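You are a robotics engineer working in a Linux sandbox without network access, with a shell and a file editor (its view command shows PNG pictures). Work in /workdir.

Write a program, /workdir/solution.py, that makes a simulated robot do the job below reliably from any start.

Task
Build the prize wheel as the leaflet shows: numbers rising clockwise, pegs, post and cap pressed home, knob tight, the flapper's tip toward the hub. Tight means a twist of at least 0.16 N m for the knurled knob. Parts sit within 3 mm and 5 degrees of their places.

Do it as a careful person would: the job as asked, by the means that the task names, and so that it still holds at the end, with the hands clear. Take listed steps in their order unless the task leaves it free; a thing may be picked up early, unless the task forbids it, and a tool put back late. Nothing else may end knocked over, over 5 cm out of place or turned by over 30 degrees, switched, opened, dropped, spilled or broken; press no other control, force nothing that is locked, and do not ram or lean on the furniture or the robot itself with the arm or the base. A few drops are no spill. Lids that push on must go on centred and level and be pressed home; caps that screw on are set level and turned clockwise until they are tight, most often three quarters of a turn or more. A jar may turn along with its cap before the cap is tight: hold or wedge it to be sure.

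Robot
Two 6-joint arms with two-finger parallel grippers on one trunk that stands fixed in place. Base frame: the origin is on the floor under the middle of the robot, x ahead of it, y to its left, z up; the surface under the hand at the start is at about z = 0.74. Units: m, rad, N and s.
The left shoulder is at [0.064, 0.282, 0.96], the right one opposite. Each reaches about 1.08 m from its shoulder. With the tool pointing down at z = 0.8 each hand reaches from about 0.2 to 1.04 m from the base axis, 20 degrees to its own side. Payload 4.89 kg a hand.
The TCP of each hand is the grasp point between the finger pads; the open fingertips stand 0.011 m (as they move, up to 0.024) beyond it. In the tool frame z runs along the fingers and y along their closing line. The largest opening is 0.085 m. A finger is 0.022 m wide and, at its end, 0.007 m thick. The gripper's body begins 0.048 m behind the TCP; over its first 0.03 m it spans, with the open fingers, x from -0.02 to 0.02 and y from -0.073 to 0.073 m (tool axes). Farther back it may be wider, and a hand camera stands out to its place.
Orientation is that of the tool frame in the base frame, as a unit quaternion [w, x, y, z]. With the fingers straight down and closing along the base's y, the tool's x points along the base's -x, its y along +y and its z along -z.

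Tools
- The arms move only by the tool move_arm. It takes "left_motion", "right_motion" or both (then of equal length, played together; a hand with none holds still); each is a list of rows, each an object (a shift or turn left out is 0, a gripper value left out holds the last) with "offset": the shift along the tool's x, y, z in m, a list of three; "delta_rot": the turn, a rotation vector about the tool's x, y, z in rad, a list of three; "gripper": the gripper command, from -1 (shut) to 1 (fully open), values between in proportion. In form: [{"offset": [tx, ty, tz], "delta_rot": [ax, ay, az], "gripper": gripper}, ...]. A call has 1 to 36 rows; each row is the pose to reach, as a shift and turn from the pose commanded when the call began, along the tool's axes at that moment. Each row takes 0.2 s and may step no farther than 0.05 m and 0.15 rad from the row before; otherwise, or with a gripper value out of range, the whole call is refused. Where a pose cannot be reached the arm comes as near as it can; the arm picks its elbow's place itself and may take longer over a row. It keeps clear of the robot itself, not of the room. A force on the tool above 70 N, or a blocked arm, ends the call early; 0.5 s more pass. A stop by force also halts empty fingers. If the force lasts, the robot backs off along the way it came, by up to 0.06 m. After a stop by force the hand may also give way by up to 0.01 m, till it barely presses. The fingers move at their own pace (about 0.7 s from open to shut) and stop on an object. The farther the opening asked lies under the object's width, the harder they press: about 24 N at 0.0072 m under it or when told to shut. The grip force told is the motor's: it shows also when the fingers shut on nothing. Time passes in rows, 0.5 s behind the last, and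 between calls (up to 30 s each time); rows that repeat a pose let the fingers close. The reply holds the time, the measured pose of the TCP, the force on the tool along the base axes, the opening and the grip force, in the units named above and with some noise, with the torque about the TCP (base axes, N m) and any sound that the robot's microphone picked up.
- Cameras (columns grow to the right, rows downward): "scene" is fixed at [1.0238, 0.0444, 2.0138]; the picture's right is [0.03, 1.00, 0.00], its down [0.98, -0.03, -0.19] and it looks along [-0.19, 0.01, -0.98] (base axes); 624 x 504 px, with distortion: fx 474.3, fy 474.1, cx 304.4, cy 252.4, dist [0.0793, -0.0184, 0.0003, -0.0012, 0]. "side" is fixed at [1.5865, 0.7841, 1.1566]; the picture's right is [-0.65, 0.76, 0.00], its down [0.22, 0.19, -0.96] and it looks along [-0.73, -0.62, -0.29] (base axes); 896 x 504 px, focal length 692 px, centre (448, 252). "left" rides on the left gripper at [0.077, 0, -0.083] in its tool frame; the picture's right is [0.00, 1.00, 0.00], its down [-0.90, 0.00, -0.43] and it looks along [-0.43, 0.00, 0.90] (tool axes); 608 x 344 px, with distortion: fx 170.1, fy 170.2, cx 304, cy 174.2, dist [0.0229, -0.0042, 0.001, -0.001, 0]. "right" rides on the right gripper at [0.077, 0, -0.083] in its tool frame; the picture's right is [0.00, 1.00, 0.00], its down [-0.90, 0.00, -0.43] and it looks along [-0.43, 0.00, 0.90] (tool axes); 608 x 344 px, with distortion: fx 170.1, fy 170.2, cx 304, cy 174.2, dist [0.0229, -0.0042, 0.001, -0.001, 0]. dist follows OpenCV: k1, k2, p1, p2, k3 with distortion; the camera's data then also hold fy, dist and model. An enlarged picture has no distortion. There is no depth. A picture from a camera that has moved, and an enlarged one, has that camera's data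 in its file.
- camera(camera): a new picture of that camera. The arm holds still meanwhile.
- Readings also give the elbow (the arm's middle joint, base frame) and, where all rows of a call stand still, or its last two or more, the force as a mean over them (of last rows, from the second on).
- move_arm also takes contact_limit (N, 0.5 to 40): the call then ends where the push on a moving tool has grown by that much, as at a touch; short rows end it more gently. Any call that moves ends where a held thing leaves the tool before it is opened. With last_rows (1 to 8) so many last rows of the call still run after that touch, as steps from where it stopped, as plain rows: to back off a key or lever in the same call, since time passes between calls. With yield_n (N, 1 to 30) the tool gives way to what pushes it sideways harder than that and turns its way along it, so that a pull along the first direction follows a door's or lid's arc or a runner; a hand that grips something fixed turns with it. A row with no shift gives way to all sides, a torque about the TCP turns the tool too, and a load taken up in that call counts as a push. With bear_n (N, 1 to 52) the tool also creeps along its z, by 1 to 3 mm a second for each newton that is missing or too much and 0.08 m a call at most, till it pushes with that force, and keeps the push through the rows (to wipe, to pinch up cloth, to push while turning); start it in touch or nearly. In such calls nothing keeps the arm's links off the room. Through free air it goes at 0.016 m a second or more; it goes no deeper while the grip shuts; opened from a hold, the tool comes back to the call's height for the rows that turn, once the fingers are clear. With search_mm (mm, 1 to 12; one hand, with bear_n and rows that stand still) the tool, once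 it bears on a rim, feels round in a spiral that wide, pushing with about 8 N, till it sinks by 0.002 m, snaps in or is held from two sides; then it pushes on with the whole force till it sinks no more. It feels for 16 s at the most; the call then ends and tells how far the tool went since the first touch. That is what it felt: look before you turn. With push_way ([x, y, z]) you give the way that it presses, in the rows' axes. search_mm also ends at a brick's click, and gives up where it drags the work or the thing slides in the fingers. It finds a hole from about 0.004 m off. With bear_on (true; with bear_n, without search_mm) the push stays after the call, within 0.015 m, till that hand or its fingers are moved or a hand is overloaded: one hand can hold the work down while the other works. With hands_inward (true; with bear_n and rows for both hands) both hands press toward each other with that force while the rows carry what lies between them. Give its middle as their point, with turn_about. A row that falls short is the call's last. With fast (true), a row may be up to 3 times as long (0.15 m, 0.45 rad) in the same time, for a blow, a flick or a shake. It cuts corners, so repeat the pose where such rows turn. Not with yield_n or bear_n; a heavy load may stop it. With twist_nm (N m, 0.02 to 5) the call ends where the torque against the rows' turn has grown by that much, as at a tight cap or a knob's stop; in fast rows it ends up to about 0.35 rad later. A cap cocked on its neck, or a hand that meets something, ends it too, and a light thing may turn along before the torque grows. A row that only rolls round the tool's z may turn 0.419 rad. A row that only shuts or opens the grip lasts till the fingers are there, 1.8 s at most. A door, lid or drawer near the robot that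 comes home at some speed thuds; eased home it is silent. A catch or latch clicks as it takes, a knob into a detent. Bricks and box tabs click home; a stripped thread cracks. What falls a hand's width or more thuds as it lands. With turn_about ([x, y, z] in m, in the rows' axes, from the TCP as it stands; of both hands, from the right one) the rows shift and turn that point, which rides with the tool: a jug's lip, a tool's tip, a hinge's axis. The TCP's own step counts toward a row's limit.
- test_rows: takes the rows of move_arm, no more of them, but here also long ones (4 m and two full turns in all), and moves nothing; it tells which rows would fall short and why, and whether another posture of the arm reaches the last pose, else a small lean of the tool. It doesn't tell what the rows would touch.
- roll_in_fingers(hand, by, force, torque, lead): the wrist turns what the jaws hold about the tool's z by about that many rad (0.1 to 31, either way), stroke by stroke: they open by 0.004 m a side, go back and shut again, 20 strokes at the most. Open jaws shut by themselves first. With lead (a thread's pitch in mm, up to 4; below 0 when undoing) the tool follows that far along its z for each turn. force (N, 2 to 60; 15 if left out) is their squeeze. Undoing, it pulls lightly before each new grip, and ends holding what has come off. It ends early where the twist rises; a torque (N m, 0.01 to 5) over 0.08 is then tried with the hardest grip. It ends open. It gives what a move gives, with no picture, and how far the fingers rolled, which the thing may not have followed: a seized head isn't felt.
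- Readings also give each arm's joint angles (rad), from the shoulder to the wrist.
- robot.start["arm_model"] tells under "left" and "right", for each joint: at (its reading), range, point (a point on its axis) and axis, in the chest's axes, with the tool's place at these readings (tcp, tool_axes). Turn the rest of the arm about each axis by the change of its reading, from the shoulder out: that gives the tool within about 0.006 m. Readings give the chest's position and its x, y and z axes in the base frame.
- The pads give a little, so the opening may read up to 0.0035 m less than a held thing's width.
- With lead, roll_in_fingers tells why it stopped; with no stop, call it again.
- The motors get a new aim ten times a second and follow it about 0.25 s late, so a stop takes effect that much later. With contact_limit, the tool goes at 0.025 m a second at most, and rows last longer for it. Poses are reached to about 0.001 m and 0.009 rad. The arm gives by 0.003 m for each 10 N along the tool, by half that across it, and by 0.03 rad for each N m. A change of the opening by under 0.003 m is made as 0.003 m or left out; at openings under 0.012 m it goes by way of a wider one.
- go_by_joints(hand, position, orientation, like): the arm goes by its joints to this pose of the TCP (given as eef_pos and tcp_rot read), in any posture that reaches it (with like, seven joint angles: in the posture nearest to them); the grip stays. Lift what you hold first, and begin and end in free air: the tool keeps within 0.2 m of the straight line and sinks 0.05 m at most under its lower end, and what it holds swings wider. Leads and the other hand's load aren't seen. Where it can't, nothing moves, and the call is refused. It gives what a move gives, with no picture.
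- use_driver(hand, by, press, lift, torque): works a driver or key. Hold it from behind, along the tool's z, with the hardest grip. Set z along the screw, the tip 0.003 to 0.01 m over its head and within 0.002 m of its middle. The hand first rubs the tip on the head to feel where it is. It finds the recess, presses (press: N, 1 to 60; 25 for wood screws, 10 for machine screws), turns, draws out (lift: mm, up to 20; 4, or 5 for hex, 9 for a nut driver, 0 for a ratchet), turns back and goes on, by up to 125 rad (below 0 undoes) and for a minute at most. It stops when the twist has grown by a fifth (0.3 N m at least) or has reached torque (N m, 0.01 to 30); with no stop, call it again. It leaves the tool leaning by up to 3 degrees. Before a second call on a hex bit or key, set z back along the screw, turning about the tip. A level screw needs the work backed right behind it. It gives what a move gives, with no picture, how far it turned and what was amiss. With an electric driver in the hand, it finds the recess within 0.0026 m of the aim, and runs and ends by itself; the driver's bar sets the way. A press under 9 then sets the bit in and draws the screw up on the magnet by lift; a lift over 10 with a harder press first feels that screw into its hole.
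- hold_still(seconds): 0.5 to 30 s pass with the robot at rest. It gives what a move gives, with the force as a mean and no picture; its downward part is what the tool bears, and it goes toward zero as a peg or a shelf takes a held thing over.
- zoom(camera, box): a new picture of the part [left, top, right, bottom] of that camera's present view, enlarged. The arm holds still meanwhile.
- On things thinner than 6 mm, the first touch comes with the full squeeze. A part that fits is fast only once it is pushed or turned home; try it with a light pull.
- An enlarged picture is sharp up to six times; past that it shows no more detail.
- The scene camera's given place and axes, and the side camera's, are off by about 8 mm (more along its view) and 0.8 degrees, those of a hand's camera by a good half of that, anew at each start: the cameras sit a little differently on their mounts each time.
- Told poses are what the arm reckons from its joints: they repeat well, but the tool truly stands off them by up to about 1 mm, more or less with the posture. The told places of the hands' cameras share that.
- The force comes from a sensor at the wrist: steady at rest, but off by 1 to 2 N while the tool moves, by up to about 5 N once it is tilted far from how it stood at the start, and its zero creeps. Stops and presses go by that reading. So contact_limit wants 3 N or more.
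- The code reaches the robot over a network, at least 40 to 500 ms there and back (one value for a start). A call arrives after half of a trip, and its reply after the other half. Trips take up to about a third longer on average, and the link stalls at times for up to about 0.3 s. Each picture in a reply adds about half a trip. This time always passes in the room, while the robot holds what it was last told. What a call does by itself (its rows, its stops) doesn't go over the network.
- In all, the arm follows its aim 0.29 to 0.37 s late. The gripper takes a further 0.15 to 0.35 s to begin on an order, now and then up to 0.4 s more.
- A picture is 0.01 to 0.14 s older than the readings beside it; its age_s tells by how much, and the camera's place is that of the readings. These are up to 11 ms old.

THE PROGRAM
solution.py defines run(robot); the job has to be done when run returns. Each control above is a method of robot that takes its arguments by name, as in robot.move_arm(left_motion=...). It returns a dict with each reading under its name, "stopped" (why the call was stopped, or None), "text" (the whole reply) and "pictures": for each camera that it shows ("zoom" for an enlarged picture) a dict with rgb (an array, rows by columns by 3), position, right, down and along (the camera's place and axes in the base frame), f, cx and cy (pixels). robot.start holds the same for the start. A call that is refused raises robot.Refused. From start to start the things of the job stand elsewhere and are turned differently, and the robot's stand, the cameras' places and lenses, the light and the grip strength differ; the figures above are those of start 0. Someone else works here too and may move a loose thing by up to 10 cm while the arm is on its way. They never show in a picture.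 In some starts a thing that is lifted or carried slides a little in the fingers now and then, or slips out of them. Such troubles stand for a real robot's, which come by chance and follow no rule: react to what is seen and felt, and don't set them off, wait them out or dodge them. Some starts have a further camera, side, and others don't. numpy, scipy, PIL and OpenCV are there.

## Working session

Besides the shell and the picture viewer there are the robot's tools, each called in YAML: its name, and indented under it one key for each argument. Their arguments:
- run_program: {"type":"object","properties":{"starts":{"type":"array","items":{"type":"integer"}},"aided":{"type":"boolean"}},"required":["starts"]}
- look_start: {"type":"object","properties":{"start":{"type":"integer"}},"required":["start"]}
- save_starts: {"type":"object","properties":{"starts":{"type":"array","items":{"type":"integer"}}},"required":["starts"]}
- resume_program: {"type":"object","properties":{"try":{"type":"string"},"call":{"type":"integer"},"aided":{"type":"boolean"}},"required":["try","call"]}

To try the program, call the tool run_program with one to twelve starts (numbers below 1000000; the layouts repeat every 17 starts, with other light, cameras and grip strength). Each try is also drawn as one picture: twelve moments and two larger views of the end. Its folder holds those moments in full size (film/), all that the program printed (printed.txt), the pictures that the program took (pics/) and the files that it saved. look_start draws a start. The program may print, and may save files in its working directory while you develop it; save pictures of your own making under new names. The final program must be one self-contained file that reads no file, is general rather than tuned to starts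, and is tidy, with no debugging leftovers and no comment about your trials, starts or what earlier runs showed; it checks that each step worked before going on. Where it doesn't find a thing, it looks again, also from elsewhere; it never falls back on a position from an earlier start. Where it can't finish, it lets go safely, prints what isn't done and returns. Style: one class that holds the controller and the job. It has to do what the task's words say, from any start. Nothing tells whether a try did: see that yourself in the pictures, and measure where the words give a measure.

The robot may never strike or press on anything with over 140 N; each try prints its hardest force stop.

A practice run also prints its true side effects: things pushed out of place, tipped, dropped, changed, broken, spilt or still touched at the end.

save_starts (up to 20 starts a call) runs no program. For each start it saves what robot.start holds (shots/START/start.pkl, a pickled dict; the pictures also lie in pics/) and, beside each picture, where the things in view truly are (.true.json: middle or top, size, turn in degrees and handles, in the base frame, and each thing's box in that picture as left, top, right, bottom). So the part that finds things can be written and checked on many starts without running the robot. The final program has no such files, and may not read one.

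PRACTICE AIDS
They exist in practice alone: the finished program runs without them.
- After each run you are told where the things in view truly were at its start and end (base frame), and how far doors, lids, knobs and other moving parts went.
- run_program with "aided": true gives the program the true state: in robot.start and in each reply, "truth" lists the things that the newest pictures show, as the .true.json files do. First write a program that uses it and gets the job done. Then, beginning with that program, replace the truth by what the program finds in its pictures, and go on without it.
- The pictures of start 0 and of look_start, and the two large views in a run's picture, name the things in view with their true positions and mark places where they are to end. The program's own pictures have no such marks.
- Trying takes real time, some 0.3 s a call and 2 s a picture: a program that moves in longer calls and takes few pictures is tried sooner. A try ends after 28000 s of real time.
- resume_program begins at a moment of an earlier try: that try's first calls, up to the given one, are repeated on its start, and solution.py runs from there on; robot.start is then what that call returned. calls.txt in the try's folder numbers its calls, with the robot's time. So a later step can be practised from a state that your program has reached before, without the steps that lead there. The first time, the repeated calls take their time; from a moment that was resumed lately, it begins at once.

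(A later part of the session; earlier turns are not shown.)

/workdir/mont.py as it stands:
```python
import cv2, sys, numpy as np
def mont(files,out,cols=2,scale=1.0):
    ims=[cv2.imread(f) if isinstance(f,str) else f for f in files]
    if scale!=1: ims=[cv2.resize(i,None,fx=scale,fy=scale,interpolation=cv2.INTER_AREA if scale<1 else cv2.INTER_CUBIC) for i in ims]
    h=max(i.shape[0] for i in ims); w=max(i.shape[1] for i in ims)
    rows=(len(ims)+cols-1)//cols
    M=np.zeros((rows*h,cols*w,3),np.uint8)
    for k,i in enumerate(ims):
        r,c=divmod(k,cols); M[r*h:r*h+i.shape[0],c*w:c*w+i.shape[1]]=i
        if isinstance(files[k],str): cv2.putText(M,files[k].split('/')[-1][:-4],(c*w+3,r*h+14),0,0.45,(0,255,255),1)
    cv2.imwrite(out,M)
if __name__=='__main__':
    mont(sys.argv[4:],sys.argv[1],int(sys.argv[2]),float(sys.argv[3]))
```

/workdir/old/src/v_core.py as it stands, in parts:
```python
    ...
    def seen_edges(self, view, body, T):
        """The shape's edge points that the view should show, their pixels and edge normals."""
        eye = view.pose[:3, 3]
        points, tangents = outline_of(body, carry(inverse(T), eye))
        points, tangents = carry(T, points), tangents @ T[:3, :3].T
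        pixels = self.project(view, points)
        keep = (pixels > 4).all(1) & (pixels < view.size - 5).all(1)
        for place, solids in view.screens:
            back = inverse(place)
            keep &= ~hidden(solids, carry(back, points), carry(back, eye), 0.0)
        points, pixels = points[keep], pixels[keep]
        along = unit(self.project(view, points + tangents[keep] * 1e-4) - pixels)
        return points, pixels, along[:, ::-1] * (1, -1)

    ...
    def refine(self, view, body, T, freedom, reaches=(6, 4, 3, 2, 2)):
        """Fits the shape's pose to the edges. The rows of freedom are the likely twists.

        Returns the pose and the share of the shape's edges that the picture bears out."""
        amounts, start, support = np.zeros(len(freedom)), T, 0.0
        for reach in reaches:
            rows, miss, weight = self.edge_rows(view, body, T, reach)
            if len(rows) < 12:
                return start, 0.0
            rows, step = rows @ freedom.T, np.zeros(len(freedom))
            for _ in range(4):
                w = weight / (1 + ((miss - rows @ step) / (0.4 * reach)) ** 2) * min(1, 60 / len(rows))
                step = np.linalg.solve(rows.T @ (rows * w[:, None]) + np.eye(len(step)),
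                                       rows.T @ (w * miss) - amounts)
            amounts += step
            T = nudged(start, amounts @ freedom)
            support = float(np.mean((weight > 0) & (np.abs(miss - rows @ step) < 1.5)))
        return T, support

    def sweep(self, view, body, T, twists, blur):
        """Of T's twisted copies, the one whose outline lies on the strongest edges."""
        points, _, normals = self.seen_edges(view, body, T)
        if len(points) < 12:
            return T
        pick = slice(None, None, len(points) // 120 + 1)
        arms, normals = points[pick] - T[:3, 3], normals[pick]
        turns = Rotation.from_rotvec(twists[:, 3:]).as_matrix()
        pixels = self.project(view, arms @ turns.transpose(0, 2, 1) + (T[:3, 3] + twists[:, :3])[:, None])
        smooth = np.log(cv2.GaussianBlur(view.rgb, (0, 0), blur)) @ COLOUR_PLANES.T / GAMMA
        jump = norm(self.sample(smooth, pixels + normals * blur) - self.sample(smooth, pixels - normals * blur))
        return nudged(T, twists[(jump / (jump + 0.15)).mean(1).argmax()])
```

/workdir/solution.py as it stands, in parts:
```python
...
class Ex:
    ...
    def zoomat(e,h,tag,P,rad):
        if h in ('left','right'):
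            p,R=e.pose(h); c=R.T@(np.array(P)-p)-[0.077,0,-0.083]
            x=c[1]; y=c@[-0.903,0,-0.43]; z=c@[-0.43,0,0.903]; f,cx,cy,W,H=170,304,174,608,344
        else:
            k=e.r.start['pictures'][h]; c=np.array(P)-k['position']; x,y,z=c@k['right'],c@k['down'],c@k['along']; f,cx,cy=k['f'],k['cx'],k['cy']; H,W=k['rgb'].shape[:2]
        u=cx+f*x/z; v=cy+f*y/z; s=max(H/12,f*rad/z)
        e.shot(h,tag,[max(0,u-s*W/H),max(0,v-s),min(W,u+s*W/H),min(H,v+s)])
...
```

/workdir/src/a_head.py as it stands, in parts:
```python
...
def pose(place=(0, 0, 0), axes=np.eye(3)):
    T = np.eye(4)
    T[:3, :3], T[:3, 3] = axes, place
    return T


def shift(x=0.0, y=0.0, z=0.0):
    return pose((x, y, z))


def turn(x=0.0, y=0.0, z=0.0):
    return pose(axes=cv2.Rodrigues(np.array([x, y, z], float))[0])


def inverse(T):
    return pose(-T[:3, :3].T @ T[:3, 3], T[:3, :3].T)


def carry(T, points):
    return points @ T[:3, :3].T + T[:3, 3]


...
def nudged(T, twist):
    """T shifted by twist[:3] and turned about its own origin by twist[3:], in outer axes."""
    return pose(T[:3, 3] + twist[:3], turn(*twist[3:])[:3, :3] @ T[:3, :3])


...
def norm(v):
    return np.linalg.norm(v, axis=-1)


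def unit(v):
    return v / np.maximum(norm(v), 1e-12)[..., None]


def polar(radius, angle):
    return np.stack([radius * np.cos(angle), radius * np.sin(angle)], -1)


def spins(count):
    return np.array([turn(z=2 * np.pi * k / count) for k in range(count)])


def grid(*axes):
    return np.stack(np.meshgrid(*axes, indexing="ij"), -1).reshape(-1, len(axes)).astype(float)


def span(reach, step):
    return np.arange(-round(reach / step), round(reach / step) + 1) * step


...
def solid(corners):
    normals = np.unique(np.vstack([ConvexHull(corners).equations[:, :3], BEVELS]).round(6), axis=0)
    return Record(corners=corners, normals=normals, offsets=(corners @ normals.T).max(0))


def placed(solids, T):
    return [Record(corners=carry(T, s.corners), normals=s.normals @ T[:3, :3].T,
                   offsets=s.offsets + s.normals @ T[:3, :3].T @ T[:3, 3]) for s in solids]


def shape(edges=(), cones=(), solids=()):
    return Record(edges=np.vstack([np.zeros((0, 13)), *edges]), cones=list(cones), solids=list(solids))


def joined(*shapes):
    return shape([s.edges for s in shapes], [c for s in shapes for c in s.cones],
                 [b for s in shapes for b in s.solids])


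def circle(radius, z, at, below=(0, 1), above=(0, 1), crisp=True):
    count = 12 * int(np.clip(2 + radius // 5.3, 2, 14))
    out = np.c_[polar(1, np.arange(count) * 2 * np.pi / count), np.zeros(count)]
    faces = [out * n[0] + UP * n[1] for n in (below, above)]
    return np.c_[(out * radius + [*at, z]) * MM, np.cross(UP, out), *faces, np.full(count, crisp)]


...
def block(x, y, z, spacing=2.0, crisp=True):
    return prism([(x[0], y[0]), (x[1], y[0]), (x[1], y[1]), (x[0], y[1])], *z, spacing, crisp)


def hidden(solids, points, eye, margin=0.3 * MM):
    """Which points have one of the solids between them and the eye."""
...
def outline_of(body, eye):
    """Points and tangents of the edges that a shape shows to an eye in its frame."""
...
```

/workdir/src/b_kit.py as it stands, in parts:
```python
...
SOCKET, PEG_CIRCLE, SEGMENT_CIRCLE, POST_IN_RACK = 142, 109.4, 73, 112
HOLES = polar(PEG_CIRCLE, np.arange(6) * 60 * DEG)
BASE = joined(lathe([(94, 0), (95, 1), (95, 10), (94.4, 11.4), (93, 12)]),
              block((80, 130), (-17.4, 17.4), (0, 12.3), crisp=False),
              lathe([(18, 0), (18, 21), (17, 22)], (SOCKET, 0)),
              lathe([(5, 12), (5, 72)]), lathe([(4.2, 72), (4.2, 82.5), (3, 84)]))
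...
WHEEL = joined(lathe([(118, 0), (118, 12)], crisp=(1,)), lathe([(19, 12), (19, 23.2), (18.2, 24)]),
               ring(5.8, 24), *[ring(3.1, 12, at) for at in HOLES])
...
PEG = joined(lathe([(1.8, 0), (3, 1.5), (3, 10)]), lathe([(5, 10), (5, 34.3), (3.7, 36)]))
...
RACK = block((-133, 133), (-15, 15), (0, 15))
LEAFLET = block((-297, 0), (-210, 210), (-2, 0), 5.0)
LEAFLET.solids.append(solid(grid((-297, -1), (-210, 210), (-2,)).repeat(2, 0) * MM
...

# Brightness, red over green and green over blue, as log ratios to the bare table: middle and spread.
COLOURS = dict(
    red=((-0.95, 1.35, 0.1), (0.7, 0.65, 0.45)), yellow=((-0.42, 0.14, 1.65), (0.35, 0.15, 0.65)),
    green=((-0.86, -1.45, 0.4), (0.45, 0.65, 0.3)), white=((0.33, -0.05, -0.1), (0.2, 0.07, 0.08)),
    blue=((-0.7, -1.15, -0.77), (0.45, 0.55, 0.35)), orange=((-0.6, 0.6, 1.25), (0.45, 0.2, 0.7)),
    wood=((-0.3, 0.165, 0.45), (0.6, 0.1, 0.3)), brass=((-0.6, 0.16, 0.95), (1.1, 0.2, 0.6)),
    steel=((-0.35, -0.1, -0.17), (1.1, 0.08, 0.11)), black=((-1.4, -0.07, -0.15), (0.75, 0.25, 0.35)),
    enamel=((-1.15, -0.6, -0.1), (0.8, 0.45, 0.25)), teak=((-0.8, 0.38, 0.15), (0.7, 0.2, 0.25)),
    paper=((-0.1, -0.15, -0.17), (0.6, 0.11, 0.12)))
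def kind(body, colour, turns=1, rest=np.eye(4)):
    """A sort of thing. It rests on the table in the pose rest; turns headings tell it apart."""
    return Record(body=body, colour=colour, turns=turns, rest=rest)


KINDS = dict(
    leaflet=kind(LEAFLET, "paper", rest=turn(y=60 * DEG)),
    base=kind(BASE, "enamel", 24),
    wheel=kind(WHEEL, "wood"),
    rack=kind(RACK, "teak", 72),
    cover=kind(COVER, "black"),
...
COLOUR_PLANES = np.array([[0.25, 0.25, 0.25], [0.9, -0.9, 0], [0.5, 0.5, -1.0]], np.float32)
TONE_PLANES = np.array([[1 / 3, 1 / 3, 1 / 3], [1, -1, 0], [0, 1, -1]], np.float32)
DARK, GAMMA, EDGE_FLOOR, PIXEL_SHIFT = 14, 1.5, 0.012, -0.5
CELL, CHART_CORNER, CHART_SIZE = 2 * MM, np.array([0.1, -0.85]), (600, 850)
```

View /workdir/view/a.png

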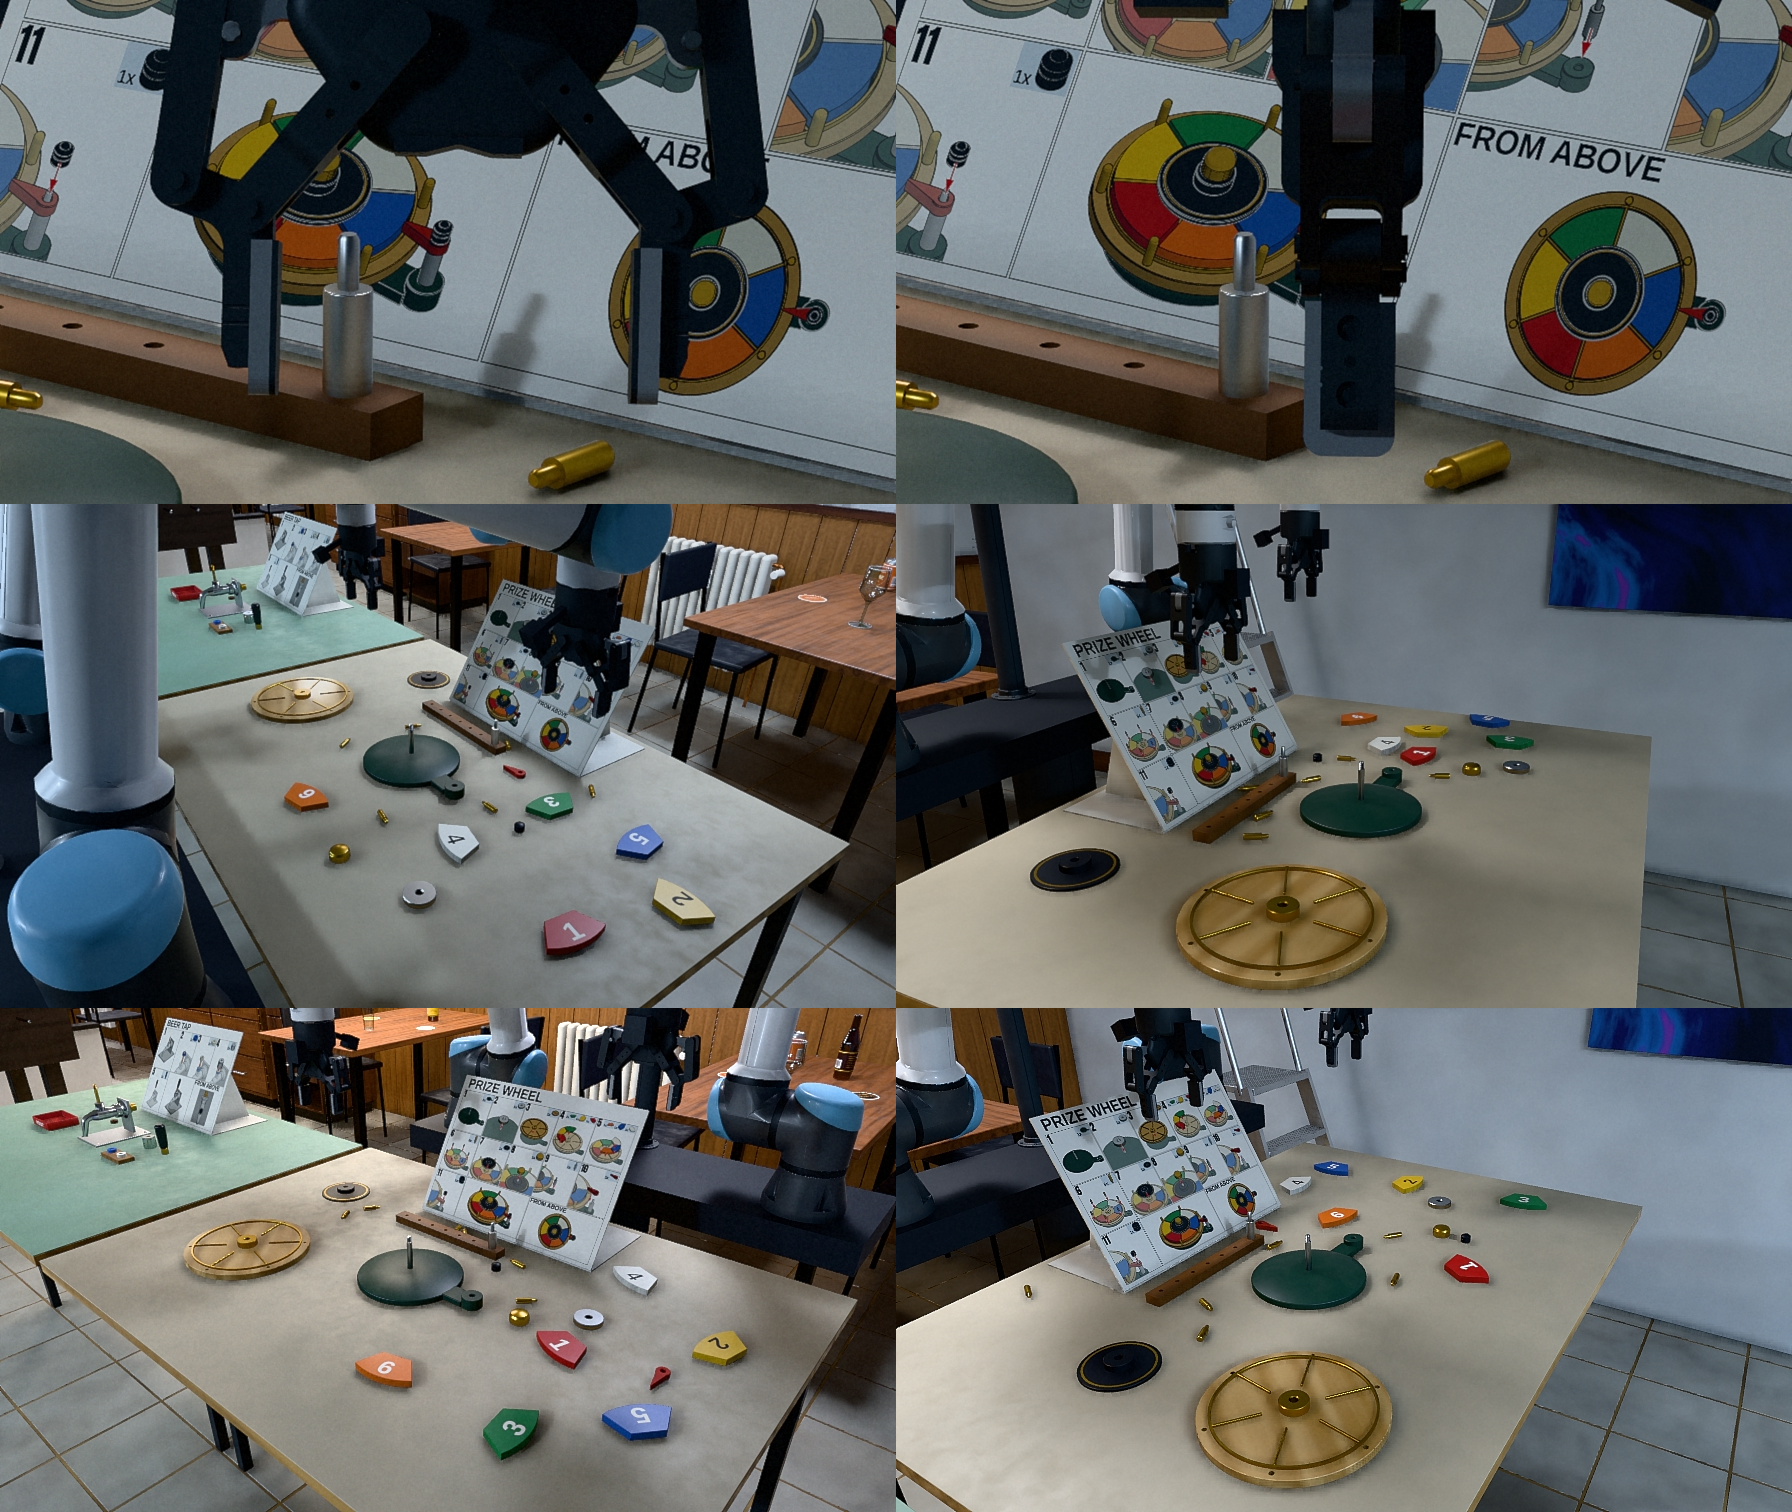

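```bash
cd /workdir; python3 - <<'E'
s=open('src/b_kit.py').read()
a=s.index('LEAFLET = block'); b=s.index('# Brightness')
s=s[:a]+'''LEAN = turn(y=60 * DEG)
LEAFLET = joined(block((-297, 0), (-210, 210), (-2, 0), 5.0), shape(solids=placed([solid(np.array(
    [(x, y, z) for x, z in ((-3, 0), (-151, 255), (-240, 0)) for y in (-205, 205)]) * MM)], inverse(LEAN))))

'''+s[b:]
s=s.replace('rest=turn(y=60 * DEG))','rest=LEAN)')
open('src/b_kit.py','w').write(s)
E
cat > src/e_fit.py <<'E'
    # ------------------------------------------------------------ fitting shapes to pictures

    @staticmethod
    def view_of(picture):
        """A picture as a pinhole view with smooth, nearly linear colours."""
        rgb, f = np.asarray(picture["rgb"], np.uint8), float(picture["f"])
        if picture.get("dist") is not None:
            K = np.array([[f, 0, picture["cx"]], [0, picture.get("fy", f), picture["cy"]], [0, 0, 1]])
            rgb = cv2.undistort(rgb, K, np.asarray(picture["dist"], float), None, K * [[1], [f / K[1, 1]], [1]])
        rgb = cv2.GaussianBlur(((rgb.astype(np.float32) + DARK) / 255) ** GAMMA, (0, 0), 0.8)
        axes = Rotation.from_matrix(np.array([picture["right"], picture["down"], picture["along"]]).T)
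        told = pose(picture["position"], axes.as_matrix())
        centre = np.array([picture["cx"], picture["cy"] * f / picture.get("fy", f)]) + PIXEL_SHIFT
        return Record(rgb=rgb, told=told, pose=told, f=f, centre=centre, size=np.array(rgb.shape[1::-1]),
                      arms=[], screens=[])

    @staticmethod
    def project(view, points):
        local = (points - view.pose[:3, 3]) @ view.pose[:3, :3]
        return view.centre + view.f * local[..., :2] / np.maximum(local[..., 2:], 1e-3)

    @staticmethod
    def sample(image, pixels):
        flat = np.asarray(pixels, np.float32).reshape(-1, 2)
        square = np.resize(flat, (len(flat) // 512 + 1, 512, 2))
        values = cv2.remap(image, square, None, cv2.INTER_LINEAR, borderMode=cv2.BORDER_REPLICATE)
        return values.reshape(-1, *image.shape[2:])[:len(flat)].reshape(*pixels.shape[:-1], *image.shape[2:])

    def seen_edges(self, view, body, T):
        """The shape's edge points that the view should show, their pixels and edge normals."""
        eye = view.pose[:3, 3]
        points, tangents = outline_of(body, carry(inverse(T), eye))
        points, tangents = carry(T, points), tangents @ T[:3, :3].T
        pixels = self.project(view, points)
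        keep = (pixels > 4).all(1) & (pixels < view.size - 5).all(1)
        keep[keep] = ~hidden(view.arms + view.screens, points[keep], eye)
        points, pixels = points[keep], pixels[keep]
        along = unit(self.project(view, points + tangents[keep] * 1e-4) - pixels)
        return points, pixels, along[:, ::-1] * (1, -1)

    def edge_rows(self, view, body, T, reach):
        """How a twist of the shape moves its edges, how far the picture's lie off them, and their weights."""
        points, pixels, normals = self.seen_edges(view, body, T)
        if len(points) < 12:
            return np.zeros((0, 6)), np.zeros(0), np.zeros(0)
        steps = np.arange(-reach - 2, reach + 3)
        line = pixels[:, None] + normals[:, None] * steps[:, None]
        along = normals[:, None, ::-1] * (1, -1)
        profile = sum(self.sample(view.rgb, line + along * k) for k in (-1.5, 0, 1.5))
        profile = profile / profile.mean(1, keepdims=True) @ COLOUR_PLANES.T / GAMMA
        slope = norm(profile[:, 2:] - profile[:, :-2]) / 2
        before, middle, after = slope[:, :-2], slope[:, 1:-1], slope[:, 2:]
        peak = (middle >= before) & (middle > after) & (middle > EDGE_FLOOR)
        merit = peak * np.sqrt(middle) * np.exp(-0.5 * (steps[2:-2] / (0.7 * reach)) ** 2)
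        index = np.arange(len(points)), merit.argmax(1)
        a, b, c = before[index], middle[index], after[index]
        miss = steps[2:-2][index[1]] + 0.5 * (a - c) / np.minimum(a - 2 * b + c, -1e-9)
        weight = peak[index] * b / (b + 2 * EDGE_FLOOR)
        local = (points - view.pose[:3, 3]) @ view.pose[:3, :3]
        pull = np.c_[normals, -(normals * local[:, :2]).sum(1) / local[:, 2]] * view.f / local[:, 2:]
        pull = pull @ view.pose[:3, :3].T
        return np.c_[pull, np.cross(points - T[:3, 3], pull)], np.where(peak[index], miss, 0), weight

    @staticmethod
    def robust_step(rows, miss, weight, amounts, reach):
        """The change of the amounts, each likely within one, that best explains the misses."""
        step = np.zeros(len(amounts))
        for _ in range(4):
            w = weight / (1 + ((miss - rows @ step) / (0.4 * reach)) ** 2)
            step = np.linalg.solve(rows.T @ (rows * w[:, None]) + np.eye(len(step)), rows.T @ (w * miss) - amounts)
        return step

    def refine(self, views, body, T, freedom, reaches=(6, 4, 3, 2, 2)):
        """Fits the shape's pose to the edges. The rows of freedom are the likely twists.

        Returns the pose and how well the pictures bear it out, from 0 to 1."""
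        amounts, start, support = np.zeros(len(freedom)), T, 0.0
        for reach in reaches:
            rows, miss, weight = map(np.concatenate, zip(*[self.edge_rows(v, body, T, reach) for v in views]))
            if not len(rows):
                return start, 0.0
            rows = rows @ freedom.T
            step = self.robust_step(rows, miss, weight * min(1, 60 * len(views) / len(rows)), amounts, reach)
            amounts += step
            T = nudged(start, amounts @ freedom)
            support = float(np.mean(np.minimum(1.5 * weight, 1) * (np.abs(miss - rows @ step) < 1.5)))
        return T, support

    def sweep(self, view, body, T, twists, blur):
        """Of T's twisted copies, the one whose outline lies on the strongest edges."""
        points, _, normals = self.seen_edges(view, body, T)
        if len(points) < 12:
            return T
        pick = slice(None, None, len(points) // 120 + 1)
        arms, normals = points[pick] - T[:3, 3], normals[pick]
        turns = Rotation.from_rotvec(twists[:, 3:]).as_matrix()
        pixels = self.project(view, arms @ turns.transpose(0, 2, 1) + (T[:3, 3] + twists[:, :3])[:, None])
        smooth = np.log(cv2.GaussianBlur(view.rgb, (0, 0), blur)) @ COLOUR_PLANES.T / GAMMA
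        jump = norm(self.sample(smooth, pixels + normals * blur) - self.sample(smooth, pixels - normals * blur))
        return nudged(T, twists[(jump / (jump + 0.15)).mean(1).argmax()])

    def match(self, view, body, T, slide, swing=0.0):
        """Finds a shape that stands within slide and swing of T, at T's height."""
        scale = view.f / norm(T[:3, 3] - view.pose[:3, 3])
        step = max(slide / 14, 1.5 / scale)
        size = max(norm(body.edges[:, :3]).max(), step)
        twists = grid(span(slide, step), span(slide, step), [0], [0], [0], span(swing, max(step / size, swing / 6, 1e-3)))
        T = self.sweep(view, body, T, twists, max(0.7 * step * scale, 1.5))
        freedom = np.diag([4 * MM, 4 * MM, 0.3 * MM, 0, 0, 0.1 if swing else 0])
        return self.refine([view], body, T, freedom, (int(1.5 * step * scale) + 1, 4, 3, 2, 2))

E
cat > src/f_find.py <<'E'
    # ------------------------------------------------------------ finding things on the table

    def chart(self, views):
        """The table from above: each cell's colour against that of the bare table around it."""
        cells = np.c_[grid(*map(np.arange, CHART_SIZE)) * CELL + CHART_CORNER, np.full(np.prod(CHART_SIZE), CHART_LEVEL)]
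        total = np.zeros((*CHART_SIZE, 4), np.float32)
        for view in views:
            pixels = self.project(view, cells).reshape(*CHART_SIZE, 2).astype(np.float32)
            weight = np.clip(np.minimum(pixels, view.size - 1 - pixels).min(-1), 0, 99).astype(np.float32)
            weight[self.shadow(view.arms, view.pose[:3, 3], 3)] = 0
            total += np.dstack([cv2.remap(view.rgb, pixels, None, cv2.INTER_LINEAR), weight > 0]) * weight[..., None]
        shown = total[..., 3] > 0
        light = np.log(np.maximum(total[..., :3], 1e-9) / np.maximum(total[..., 3:], 1e-6)) / GAMMA
        smooth = cv2.GaussianBlur(light, (0, 0), 0.8)
        slope = np.hypot(cv2.Sobel(smooth, -1, 1, 0), cv2.Sobel(smooth, -1, 0, 1)).max(-1) / 8
        flat = cv2.morphologyEx(np.uint8(shown & (slope < 0.02)), cv2.MORPH_OPEN, np.ones((5, 5), np.uint8))
        bare = self.largest(flat)
        limits = [np.flatnonzero(count > 0.4 * count.max())[[0, -1]] for count in
                  (np.ptp(np.where(bare, k, k[bare].mean()), axis=1 - a) * (bare.mean(1 - a) > 0.1)
                   for a, k in enumerate(np.indices(CHART_SIZE)[::-1]))]
        top = np.zeros(CHART_SIZE, bool)
        top[slice(*limits[0]), slice(*limits[1])] = True
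        known = np.dstack([light, np.ones(CHART_SIZE, np.float32)]) * (bare & top)[..., None]
        around = cv2.GaussianBlur(known, (0, 0), 6) + 0.02 * cv2.GaussianBlur(known, (0, 0), 20) \
            + 1e-4 * known.mean((0, 1))
        return Record(tones=(light - around[..., :3] / around[..., 3:]) @ TONE_PLANES.T, free=top & shown,
                      bare=bare, views=views, limits=np.array(limits).T * CELL + CHART_CORNER)

    @staticmethod
    def largest(mask):
        _, labels, sizes, _ = cv2.connectedComponentsWithStats(np.uint8(mask), connectivity=4)
        return labels == 1 + np.r_[sizes[1:, cv2.CC_STAT_AREA], 0].argmax()

    @staticmethod
    def shadow(solids, eye, border=0):
        """The chart's cells that the solids cover, as seen from the eye."""
        mask = np.zeros(CHART_SIZE, np.uint8)
        for s in solids:
            rays = s.corners - eye
            flat = eye[:2] + rays[:, :2] * (eye[2] - CHART_LEVEL) / np.maximum(-rays[:, 2:], 0.01)
            cells = np.int32(np.round(8 * (flat - CHART_CORNER)[:, ::-1] / CELL))
            cv2.fillConvexPoly(mask, cv2.convexHull(np.ascontiguousarray(cells)), 1, shift=3)
        return cv2.dilate(mask, np.ones((2 * border + 1,) * 2, np.uint8)) > 0

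    @staticmethod
    def likeness(tones, colour):
        middle, spread = COLOURS[colour]
        return np.float32(1 / (1 + (((tones - middle) / spread) ** 2).sum(-1) ** 2))

    def spot(self, chart, sort):
        """The free place whose colours best fill the sort's outline and end there: pose and merit."""
        like = self.likeness(chart.tones, sort.colour) * chart.free
        solids = placed(sort.body.solids, sort.rest)
        half = int(max(norm(s.corners[:, :2]).max() for s in solids) / CELL) + 6
        patch = cv2.boxFilter(like, -1, (half, half))
        rows, columns = np.nonzero(patch >= 0.25 * patch.max())
        first = np.maximum([rows.min() - half, columns.min() - half], 0)
        like = like[first[0]:rows.max() + half, first[1]:columns.max() + half]
        best = (-1.0,)
        for spin in spins(sort.turns):
            inside = np.zeros((2 * half + 1,) * 2, np.uint8)
            for s in placed(solids, spin):
                cells = np.int32(np.round(8 * (s.corners[:, 1::-1] / CELL + half)))
                cv2.fillConvexPoly(inside, cv2.convexHull(np.ascontiguousarray(cells)), 1, shift=3)
            border = cv2.dilate(inside, np.ones((7, 7), np.uint8)) - inside
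            kernel = np.float32(inside / inside.sum() - 0.7 * border / border.sum())
            _, merit, _, cell = cv2.minMaxLoc(cv2.filter2D(like, -1, kernel, borderType=cv2.BORDER_CONSTANT))
            if merit > best[0]:
                best = merit, shift(*(CHART_CORNER + (first + cell[::-1]) * CELL), TABLE) @ spin @ sort.rest
        return best[::-1]

    def spot_leaflet(self, chart, base):
        """The leaflet's foot is the straight edge that its paper turns toward the base."""
        paper = np.uint8((self.likeness(chart.tones, "paper") > 0.4) & chart.free & ~chart.bare)
        paper = cv2.morphologyEx(paper, cv2.MORPH_CLOSE, np.ones((5, 5), np.uint8))
        outline = cv2.findContours(np.uint8(self.largest(paper)), cv2.RETR_EXTERNAL, cv2.CHAIN_APPROX_NONE)[0]
        points = np.vstack([np.zeros((1, 1, 2)), *outline])[:, 0, ::-1] * CELL + CHART_CORNER
        facing = np.arctan2(*(base[:2, 3] - points.mean(0))[::-1])
        lines = []
        for angle in facing + span(40 * DEG, 0.5 * DEG):
            ahead = points @ polar(1, angle)
            lines += [(angle, points[np.abs(ahead - level) < 3 * MM]) for level in ahead.max() - np.arange(30) * CELL]
        angle, foot = max(lines, key=lambda line: len(line[1]))
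        middle = np.percentile(foot, (2, 98), axis=0).mean(0)
        return shift(*middle, TABLE) @ turn(z=angle) @ LEAN, len(foot) * CELL / 0.42

    def best_view(self, views, T):
        """The view that has T farthest from its borders."""
        pixels = [self.project(view, T[:3, 3]) for view in views]
        return views[int(np.argmax([np.minimum(p, v.size - p).min() for p, v in zip(pixels, views)]))]

    def find(self, chart, name):
        """Looks for a thing in the free part of the chart. Returns its pose, or None."""
        sort = KINDS[name]
        if name == "post":
            rack = self.things["rack"].T
            guesses, merit = [rack @ shift(end * POST_IN_RACK * MM, 0, 15 * MM) for end in (-1, 1)], 1.0
        else:
            T, merit = self.spot_leaflet(chart, self.things["base"].T) if name == "leaflet" else self.spot(chart, sort)
            guesses = [T]
            if sort.body is PEG:
                guesses.append(T @ shift(z=40 * MM) @ turn(x=np.pi))
            if sort.body is WHEEL:
                guesses = [self.wheel_by_holes(self.best_view(chart.views, T), T, 30 * DEG)]
        fits = []
        for T in guesses:
            view = self.best_view(chart.views, T)
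            view.screens = self.solids(without=[name])
            slide = (20 if name == "leaflet" else 3) * MM
            fits.append(self.match(view, sort.body, T, slide, 0 if sort.turns == 1 else 2.5 / sort.turns))
        T, support = max(fits, key=lambda fit: fit[1])
        self.note("find", name, merit, support)
        return T if merit > 0.3 and support > 0.4 else None

    def wheel_by_holes(self, view, T, swing):
        """The wheel turned, within the swing, so that its holes lie on the darkest spots."""
        turned = [T @ turn(z=angle) for angle in span(swing, 0.5 * DEG)]
        mouths = np.array([carry(t, np.c_[HOLES, np.full(6, 12)] * MM) for t in turned])
        light = np.log(self.sample(cv2.GaussianBlur(view.rgb, (0, 0), 1), self.project(view, mouths))).mean(-1)
        return turned[(light - np.median(light, 0)).sum(1).argmin()]

    def chart_things(self, views, names):
        """Finds the named things, the large ones first, beside all others. Returns those not found."""
        chart = self.chart(views)
        for name in names:
            self.things.pop(name, None)
        order = [name for name in KINDS if name in names]
        for name in [None] + order:
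            T = name and self.find(chart, name)
            if T is not None:
                self.set_thing(name, T)
            for view in views[:1] if views[0].camera == "scene" else views:
                chart.free &= ~self.shadow(self.solids(), view.pose[:3, 3], 1)
        return [name for name in order if name not in self.things], chart

E
python3 - <<'E'
s=open('/workdir/src/b_kit.py').read()
s=s.replace('''    leaflet=kind(LEAFLET, "paper", rest=LEAN),
    base=kind(BASE, "enamel", 24),
''','''    base=kind(BASE, "enamel", 24),
    leaflet=kind(LEAFLET, "paper", 120, LEAN),
''').replace('CELL, CHART_CORNER, CHART_SIZE = 2 * MM, np.array([0.1, -0.85]), (600, 850)','CELL, CHART_CORNER, CHART_SIZE, CHART_LEVEL = 2 * MM, np.array([0.1, -0.85]), (600, 850), TABLE + 9 * MM')
open('/workdir/src/b_kit.py','w').write(s)
E
cat > offl.py <<'E'
import pickle,time,sys
from mont import mont
def load(parts):
    return ''.join(open(f'/workdir/src/{p}.py').read() for p in parts)
exec(load(['a_head','b_kit'])+'class V:\n'+load(['e_fit','f_find'])+'''
    def note(self,*a): self.notes.append(a)
    def set_thing(self,name,T): self.things[name]=Record(T=T,solids=placed(KINDS[name].body.solids,T))
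    def solids(self,without=()): return [s for n,t in self.things.items() if n not in without for s in t.solids]
''')
np.set_printoptions(precision=3,suppress=True,linewidth=160)
def to8(im): return np.clip(np.maximum(im,0)**(1/GAMMA)*255-14,0,255).astype(np.uint8)[:,:,::-1].copy()
E
cat > t_find.py <<'E'
from offl import *
TR=pickle.load(open('truth.pkl','rb'))
ims=[]
for s in map(int,sys.argv[1:]) if len(sys.argv)>1 else range(17):
    S=V(); S.things={}; S.notes=[]
    L=pickle.load(open(f'survey/{s}.pkl','rb'))
    views=[S.view_of(d['pic']) for d in L[1:]]
    for v in views: v.camera='scene'
    t=time.time()
    miss,chart=S.chart_things(views,list(KINDS))
    print(s,'%.1fs'%(time.time()-t),miss,chart.limits.ravel(),' '.join('%s %.2f/%.2f'%(n[1][:3]+n[1][-1],n[2],n[3]) for n in S.notes if n[2]<0.55 or n[3]<0.7))
    im=np.clip(np.exp(chart.tones@np.linalg.inv(TONE_PLANES).T)*150,0,255).astype(np.uint8)[:,:,::-1].copy()
    im=cv2.resize(im,None,fx=2,fy=2,interpolation=cv2.INTER_CUBIC)
    eye=views[0].pose[:3,3]
    for n,th in S.things.items():
        p,_=outline_of(KINDS[n].body,carry(inverse(th.T),eye)); p=carry(th.T,p); r=p-eye
        q=(eye[:2]+r[:,:2]*(eye[2]-CHART_LEVEL)/-r[:,2:]-CHART_CORNER)/CELL*2+0.5
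        for a in q[::2]: cv2.circle(im,(int(a[1]*16),int(a[0]*16)),10,(255,0,255),-1,cv2.LINE_AA,4)
    cv2.imwrite(f'view/f{s}.png',im); ims.append(im[100:1100,100:1500])
    pickle.dump({n:t.T for n,t in S.things.items()},open(f'survey/found{s}.pkl','wb'))
mont(ims[:9],'view/a.png',3,0.48)
if ims[9:]: mont(ims[9:],'view/b.png',3,0.48)
E
python3 t_find.py
```

```text
0 3.8s [] [ 0.218 -0.624  1.164  0.558] leat 1.00/0.68 rack 0.43/0.98 covr 0.60/0.63 capp 0.52/1.00 peg3 0.54/0.97 peg4 0.44/0.90 peg5 0.42/0.91 peg6 0.35/0.88Traceback (most recent call last):
  File "/workdir/t_find.py", line 10, in <module>
    miss,chart=S.chart_things(views,list(KINDS))
               ~~~~~~~~~~~~~~^^^^^^^^^^^^^^^^^^^
  File "<string>", line 520, in chart_things
  File "<string>", line 487, in find
KeyError: 'rack'
```

```bash
cd /workdir; sed -i 's/return T if merit > 0.3 and support > 0.4 else None/return T if merit > 0.1 and support > 0.3 else None/' src/f_find.py
sed -i 's/teak=((-0.8, 0.38, 0.15), (0.7, 0.2, 0.25))/teak=((-0.7, 0.35, 0.15), (0.8, 0.25, 0.3))/' src/b_kit.py
cat >> t_find.py <<'E'
E
python3 - <<'E'
s=open('/workdir/t_find.py').read()
s=s.replace("ims=[]\n","ims=[];ST={}\n",1).replace("        p,_=outline_of","        m=cv2.erode(np.uint8(S.shadow(th.solids[:1] if n=='leaflet' else th.solids,eye)),np.ones((3,3),np.uint8))>0; ST.setdefault(n if n[:3]!='peg' else 'peg',[]).append(np.percentile(chart.tones[m&(np.arange(600)[:,None]*CELL+0.1>chart.limits[0,0])],[15,50,85],axis=0))\n        p,_=outline_of")
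s+='''for k,v in ST.items():
    v=np.array(v); print('%10s'%k,'median',np.median(v[:,1],0),'min',v[:,1].min(0),'max',v[:,1].max(0),'15%',np.median(v[:,0],0),'85%',np.median(v[:,2],0))
'''
open('/workdir/t_find.py','w').write(s)
E
python3 t_find.py
```

```text
0 4.1s [] [ 0.218 -0.624  1.164  0.558] leat 1.00/0.68 covr 0.60/0.63 capp 0.52/1.00 peg3 0.54/0.97 peg4 0.44/0.90 peg5 0.42/0.91 peg6 0.35/0.88
1 3.5s ['post'] [ 0.21  -0.62   1.048  0.57 ] leat 0.11/0.43 rack 0.39/0.92 covr 0.46/0.94 post 1.00/0.21 knob 0.52/1.00 flar 0.51/0.95 capp 0.58/0.67 peg5 0.54/1.00 peg6 0.13/0.61
2 4.5s [] [ 0.198 -0.708  1.19   0.486] covr 0.61/0.51 capp 0.55/1.00 peg1 0.63/0.67 peg4 0.52/0.90 peg5 0.45/0.99 peg6 0.41/0.96
3 3.7s [] [ 0.302 -0.624  1.12   0.556] base 0.67/0.61 whel 0.65/0.48 rack 0.47/0.67 seg1 0.76/0.62 seg3 0.75/0.68 seg5 0.74/0.67 peg3 0.54/0.77 peg4 0.51/0.88 peg5 0.47/0.96 peg6 0.47/1.00
4 4.0s [] [ 0.344 -0.728  1.18   0.476] capp 0.55/1.00 peg3 0.55/0.93 peg4 0.51/0.94 peg5 0.49/0.95 peg6 0.46/0.98
5 4.0s [] [ 0.328 -0.616  1.164  0.57 ] leat 1.01/0.58 covr 0.63/0.41 knob 0.53/0.95 peg6 0.55/1.00
6 3.8s [] [ 0.362 -0.728  1.192  0.444] base 0.66/0.66 rack 0.48/0.67 seg5 0.74/0.65 knob 0.50/1.00 capp 0.46/1.00 peg5 0.53/0.92 peg6 0.49/0.88
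7 4.5s [] [ 0.276 -0.648  1.192  0.532] rack 0.45/0.96 covr 0.45/0.92 knob 0.53/0.95 capp 0.50/0.96 peg4 0.55/0.99 peg5 0.40/0.93 peg6 0.37/0.87
8 3.9s [] [ 0.324 -0.688  1.154  0.488] whel 0.71/0.63 knob 0.54/0.92 capp 0.50/1.00 peg5 0.50/0.94 peg6 0.45/0.78
9 4.2s [] [ 0.296 -0.708  1.258  0.484] knob 0.53/1.00 capp 0.44/1.00 peg5 0.53/0.82 peg6 0.43/0.91
10 3.5s [] [ 0.358 -0.604  1.186  0.566] whel 0.68/0.57 rack 0.53/0.67 knob 0.50/1.00 peg3 0.55/0.97 peg4 0.52/0.66 peg5 0.47/0.95 peg6 0.47/0.94
11 3.9s [] [ 0.39  -0.742  1.232  0.458] knob 0.51/1.00 peg1 0.54/0.94 peg2 0.51/1.00 peg3 0.50/0.94 peg4 0.48/0.87 peg5 0.36/0.99 peg6 0.34/0.92
12 4.1s [] [ 0.31  -0.67   1.16   0.526] peg4 0.53/0.98 peg5 0.51/0.93 peg6 0.47/0.80
13 3.9s [] [ 0.316 -0.6    1.15   0.576] knob 0.48/1.00 peg5 0.53/0.88 peg6 0.51/0.84
14 3.9s [] [ 0.352 -0.664  1.19   0.52 ] peg5 0.55/0.97 peg6 0.53/0.97
15 4.5s [] [ 0.19  -0.778  1.132  0.424] base 0.52/0.94 whel 0.54/0.96 covr 0.36/0.51 beag 0.54/0.77 peg6 0.49/0.99
16 4.1s [] [ 0.318 -0.7    1.144  0.472] rack 0.40/0.95 capp 0.40/0.96 peg6 0.53/0.81
      base median [-1.059 -0.547 -0.01 ] min [-1.193 -0.808 -0.036] max [-0.955 -0.425  0.051] 15% [-1.253 -0.798 -0.076] 85% [-0.656 -0.217  0.029]
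   leaflet median [-0.01  -0.1   -0.132] min [-0.351 -0.112 -0.154] max [ 0.15  -0.058 -0.06 ] 15% [-0.616 -0.148 -0.157] 85% [ 0.184 -0.024 -0.013]
     wheel median [-0.242  0.164  0.358] min [-0.384  0.147  0.27 ] max [-0.198  0.181  0.503] 15% [-0.625  0.135  0.282] 85% [-0.095  0.194  0.595]
      rack median [-0.52   0.206  0.094] min [-0.78   0.167  0.033] max [-0.425  0.269  0.211] 15% [-1.156  0.162  0.042] 85% [-0.441  0.259  0.228]
     cover median [-1.177 -0.065 -0.156] min [-1.432 -0.13  -0.257] max [-0.731  0.086  0.059] 15% [-1.336 -0.081 -0.228] 85% [-0.806  0.121  0.426]
 segment 1 median [-0.988  1.554  0.07 ] min [-1.105  1.192 -0.097] max [-0.734  1.722  0.261] 15% [-1.056  1.125 -0.076] 85% [-0.817  1.651  0.105]
 segment 2 median [-0.414  0.142  1.672] min [-0.509  0.128  1.307] max [-0.314  0.147  1.906] 15% [-0.478  0.129  1.147] 85% [-0.335  0.147  1.821]
 segment 3 median [-0.855 -1.498  0.401] min [-0.889 -1.63   0.355] max [-0.776 -1.205  0.436] 15% [-0.898 -1.608  0.302] 85% [-0.662 -0.801  0.42 ]
 segment 4 median [ 0.326 -0.052 -0.1  ] min [ 0.281 -0.061 -0.111] max [ 0.351 -0.045 -0.089] 15% [ 0.209 -0.058 -0.107] 85% [ 0.358 -0.048 -0.095]
 segment 5 median [-0.699 -1.169 -0.77 ] min [-0.736 -1.258 -0.789] max [-0.658 -1.008 -0.746] 15% [-0.748 -1.28  -0.783] 85% [-0.45  -0.49  -0.607]
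 segment 6 median [-0.606  0.608  1.322] min [-0.653  0.584  0.769] max [-0.429  0.615  1.431] 15% [-0.659  0.473  0.499] 85% [-0.329  0.616  1.461]
      post median [-0.616 -0.02  -0.041] min [-0.763 -0.046 -0.115] max [-0.328  0.033  0.022] 15% [-1.043 -0.048 -0.121] 85% [0.172 0.182 0.235]
   bearing median [-0.626 -0.093 -0.156] min [-0.939 -0.13  -0.204] max [ 0.289 -0.054 -0.13 ] 15% [-0.666 -0.101 -0.167] 85% [-0.596 -0.061 -0.134]
      knob median [-0.947  0.187  1.349] min [-1.061  0.181  1.214] max [-0.888  0.196  1.477] 15% [-1.192  0.148  0.825] 85% [-0.225  0.205  1.568]
   flapper median [-0.867  1.134  0.152] min [-1.029  1.012  0.008] max [-0.731  1.239  0.317] 15% [-1.127  1.046  0.09 ] 85% [-0.844  1.177  0.188]
       cap median [-1.523 -0.139 -0.224] min [-1.768 -0.228 -0.296] max [-1.357 -0.043 -0.133] 15% [-1.785 -0.273 -0.349] 85% [-1.084 -0.047 -0.092]
       peg median [-0.735  0.16   0.85 ] min [-1.093  0.047  0.306] max [-0.193  0.223  1.27 ] 15% [-0.99   0.097  0.528] 85% [-0.191  0.19   1.154]
```

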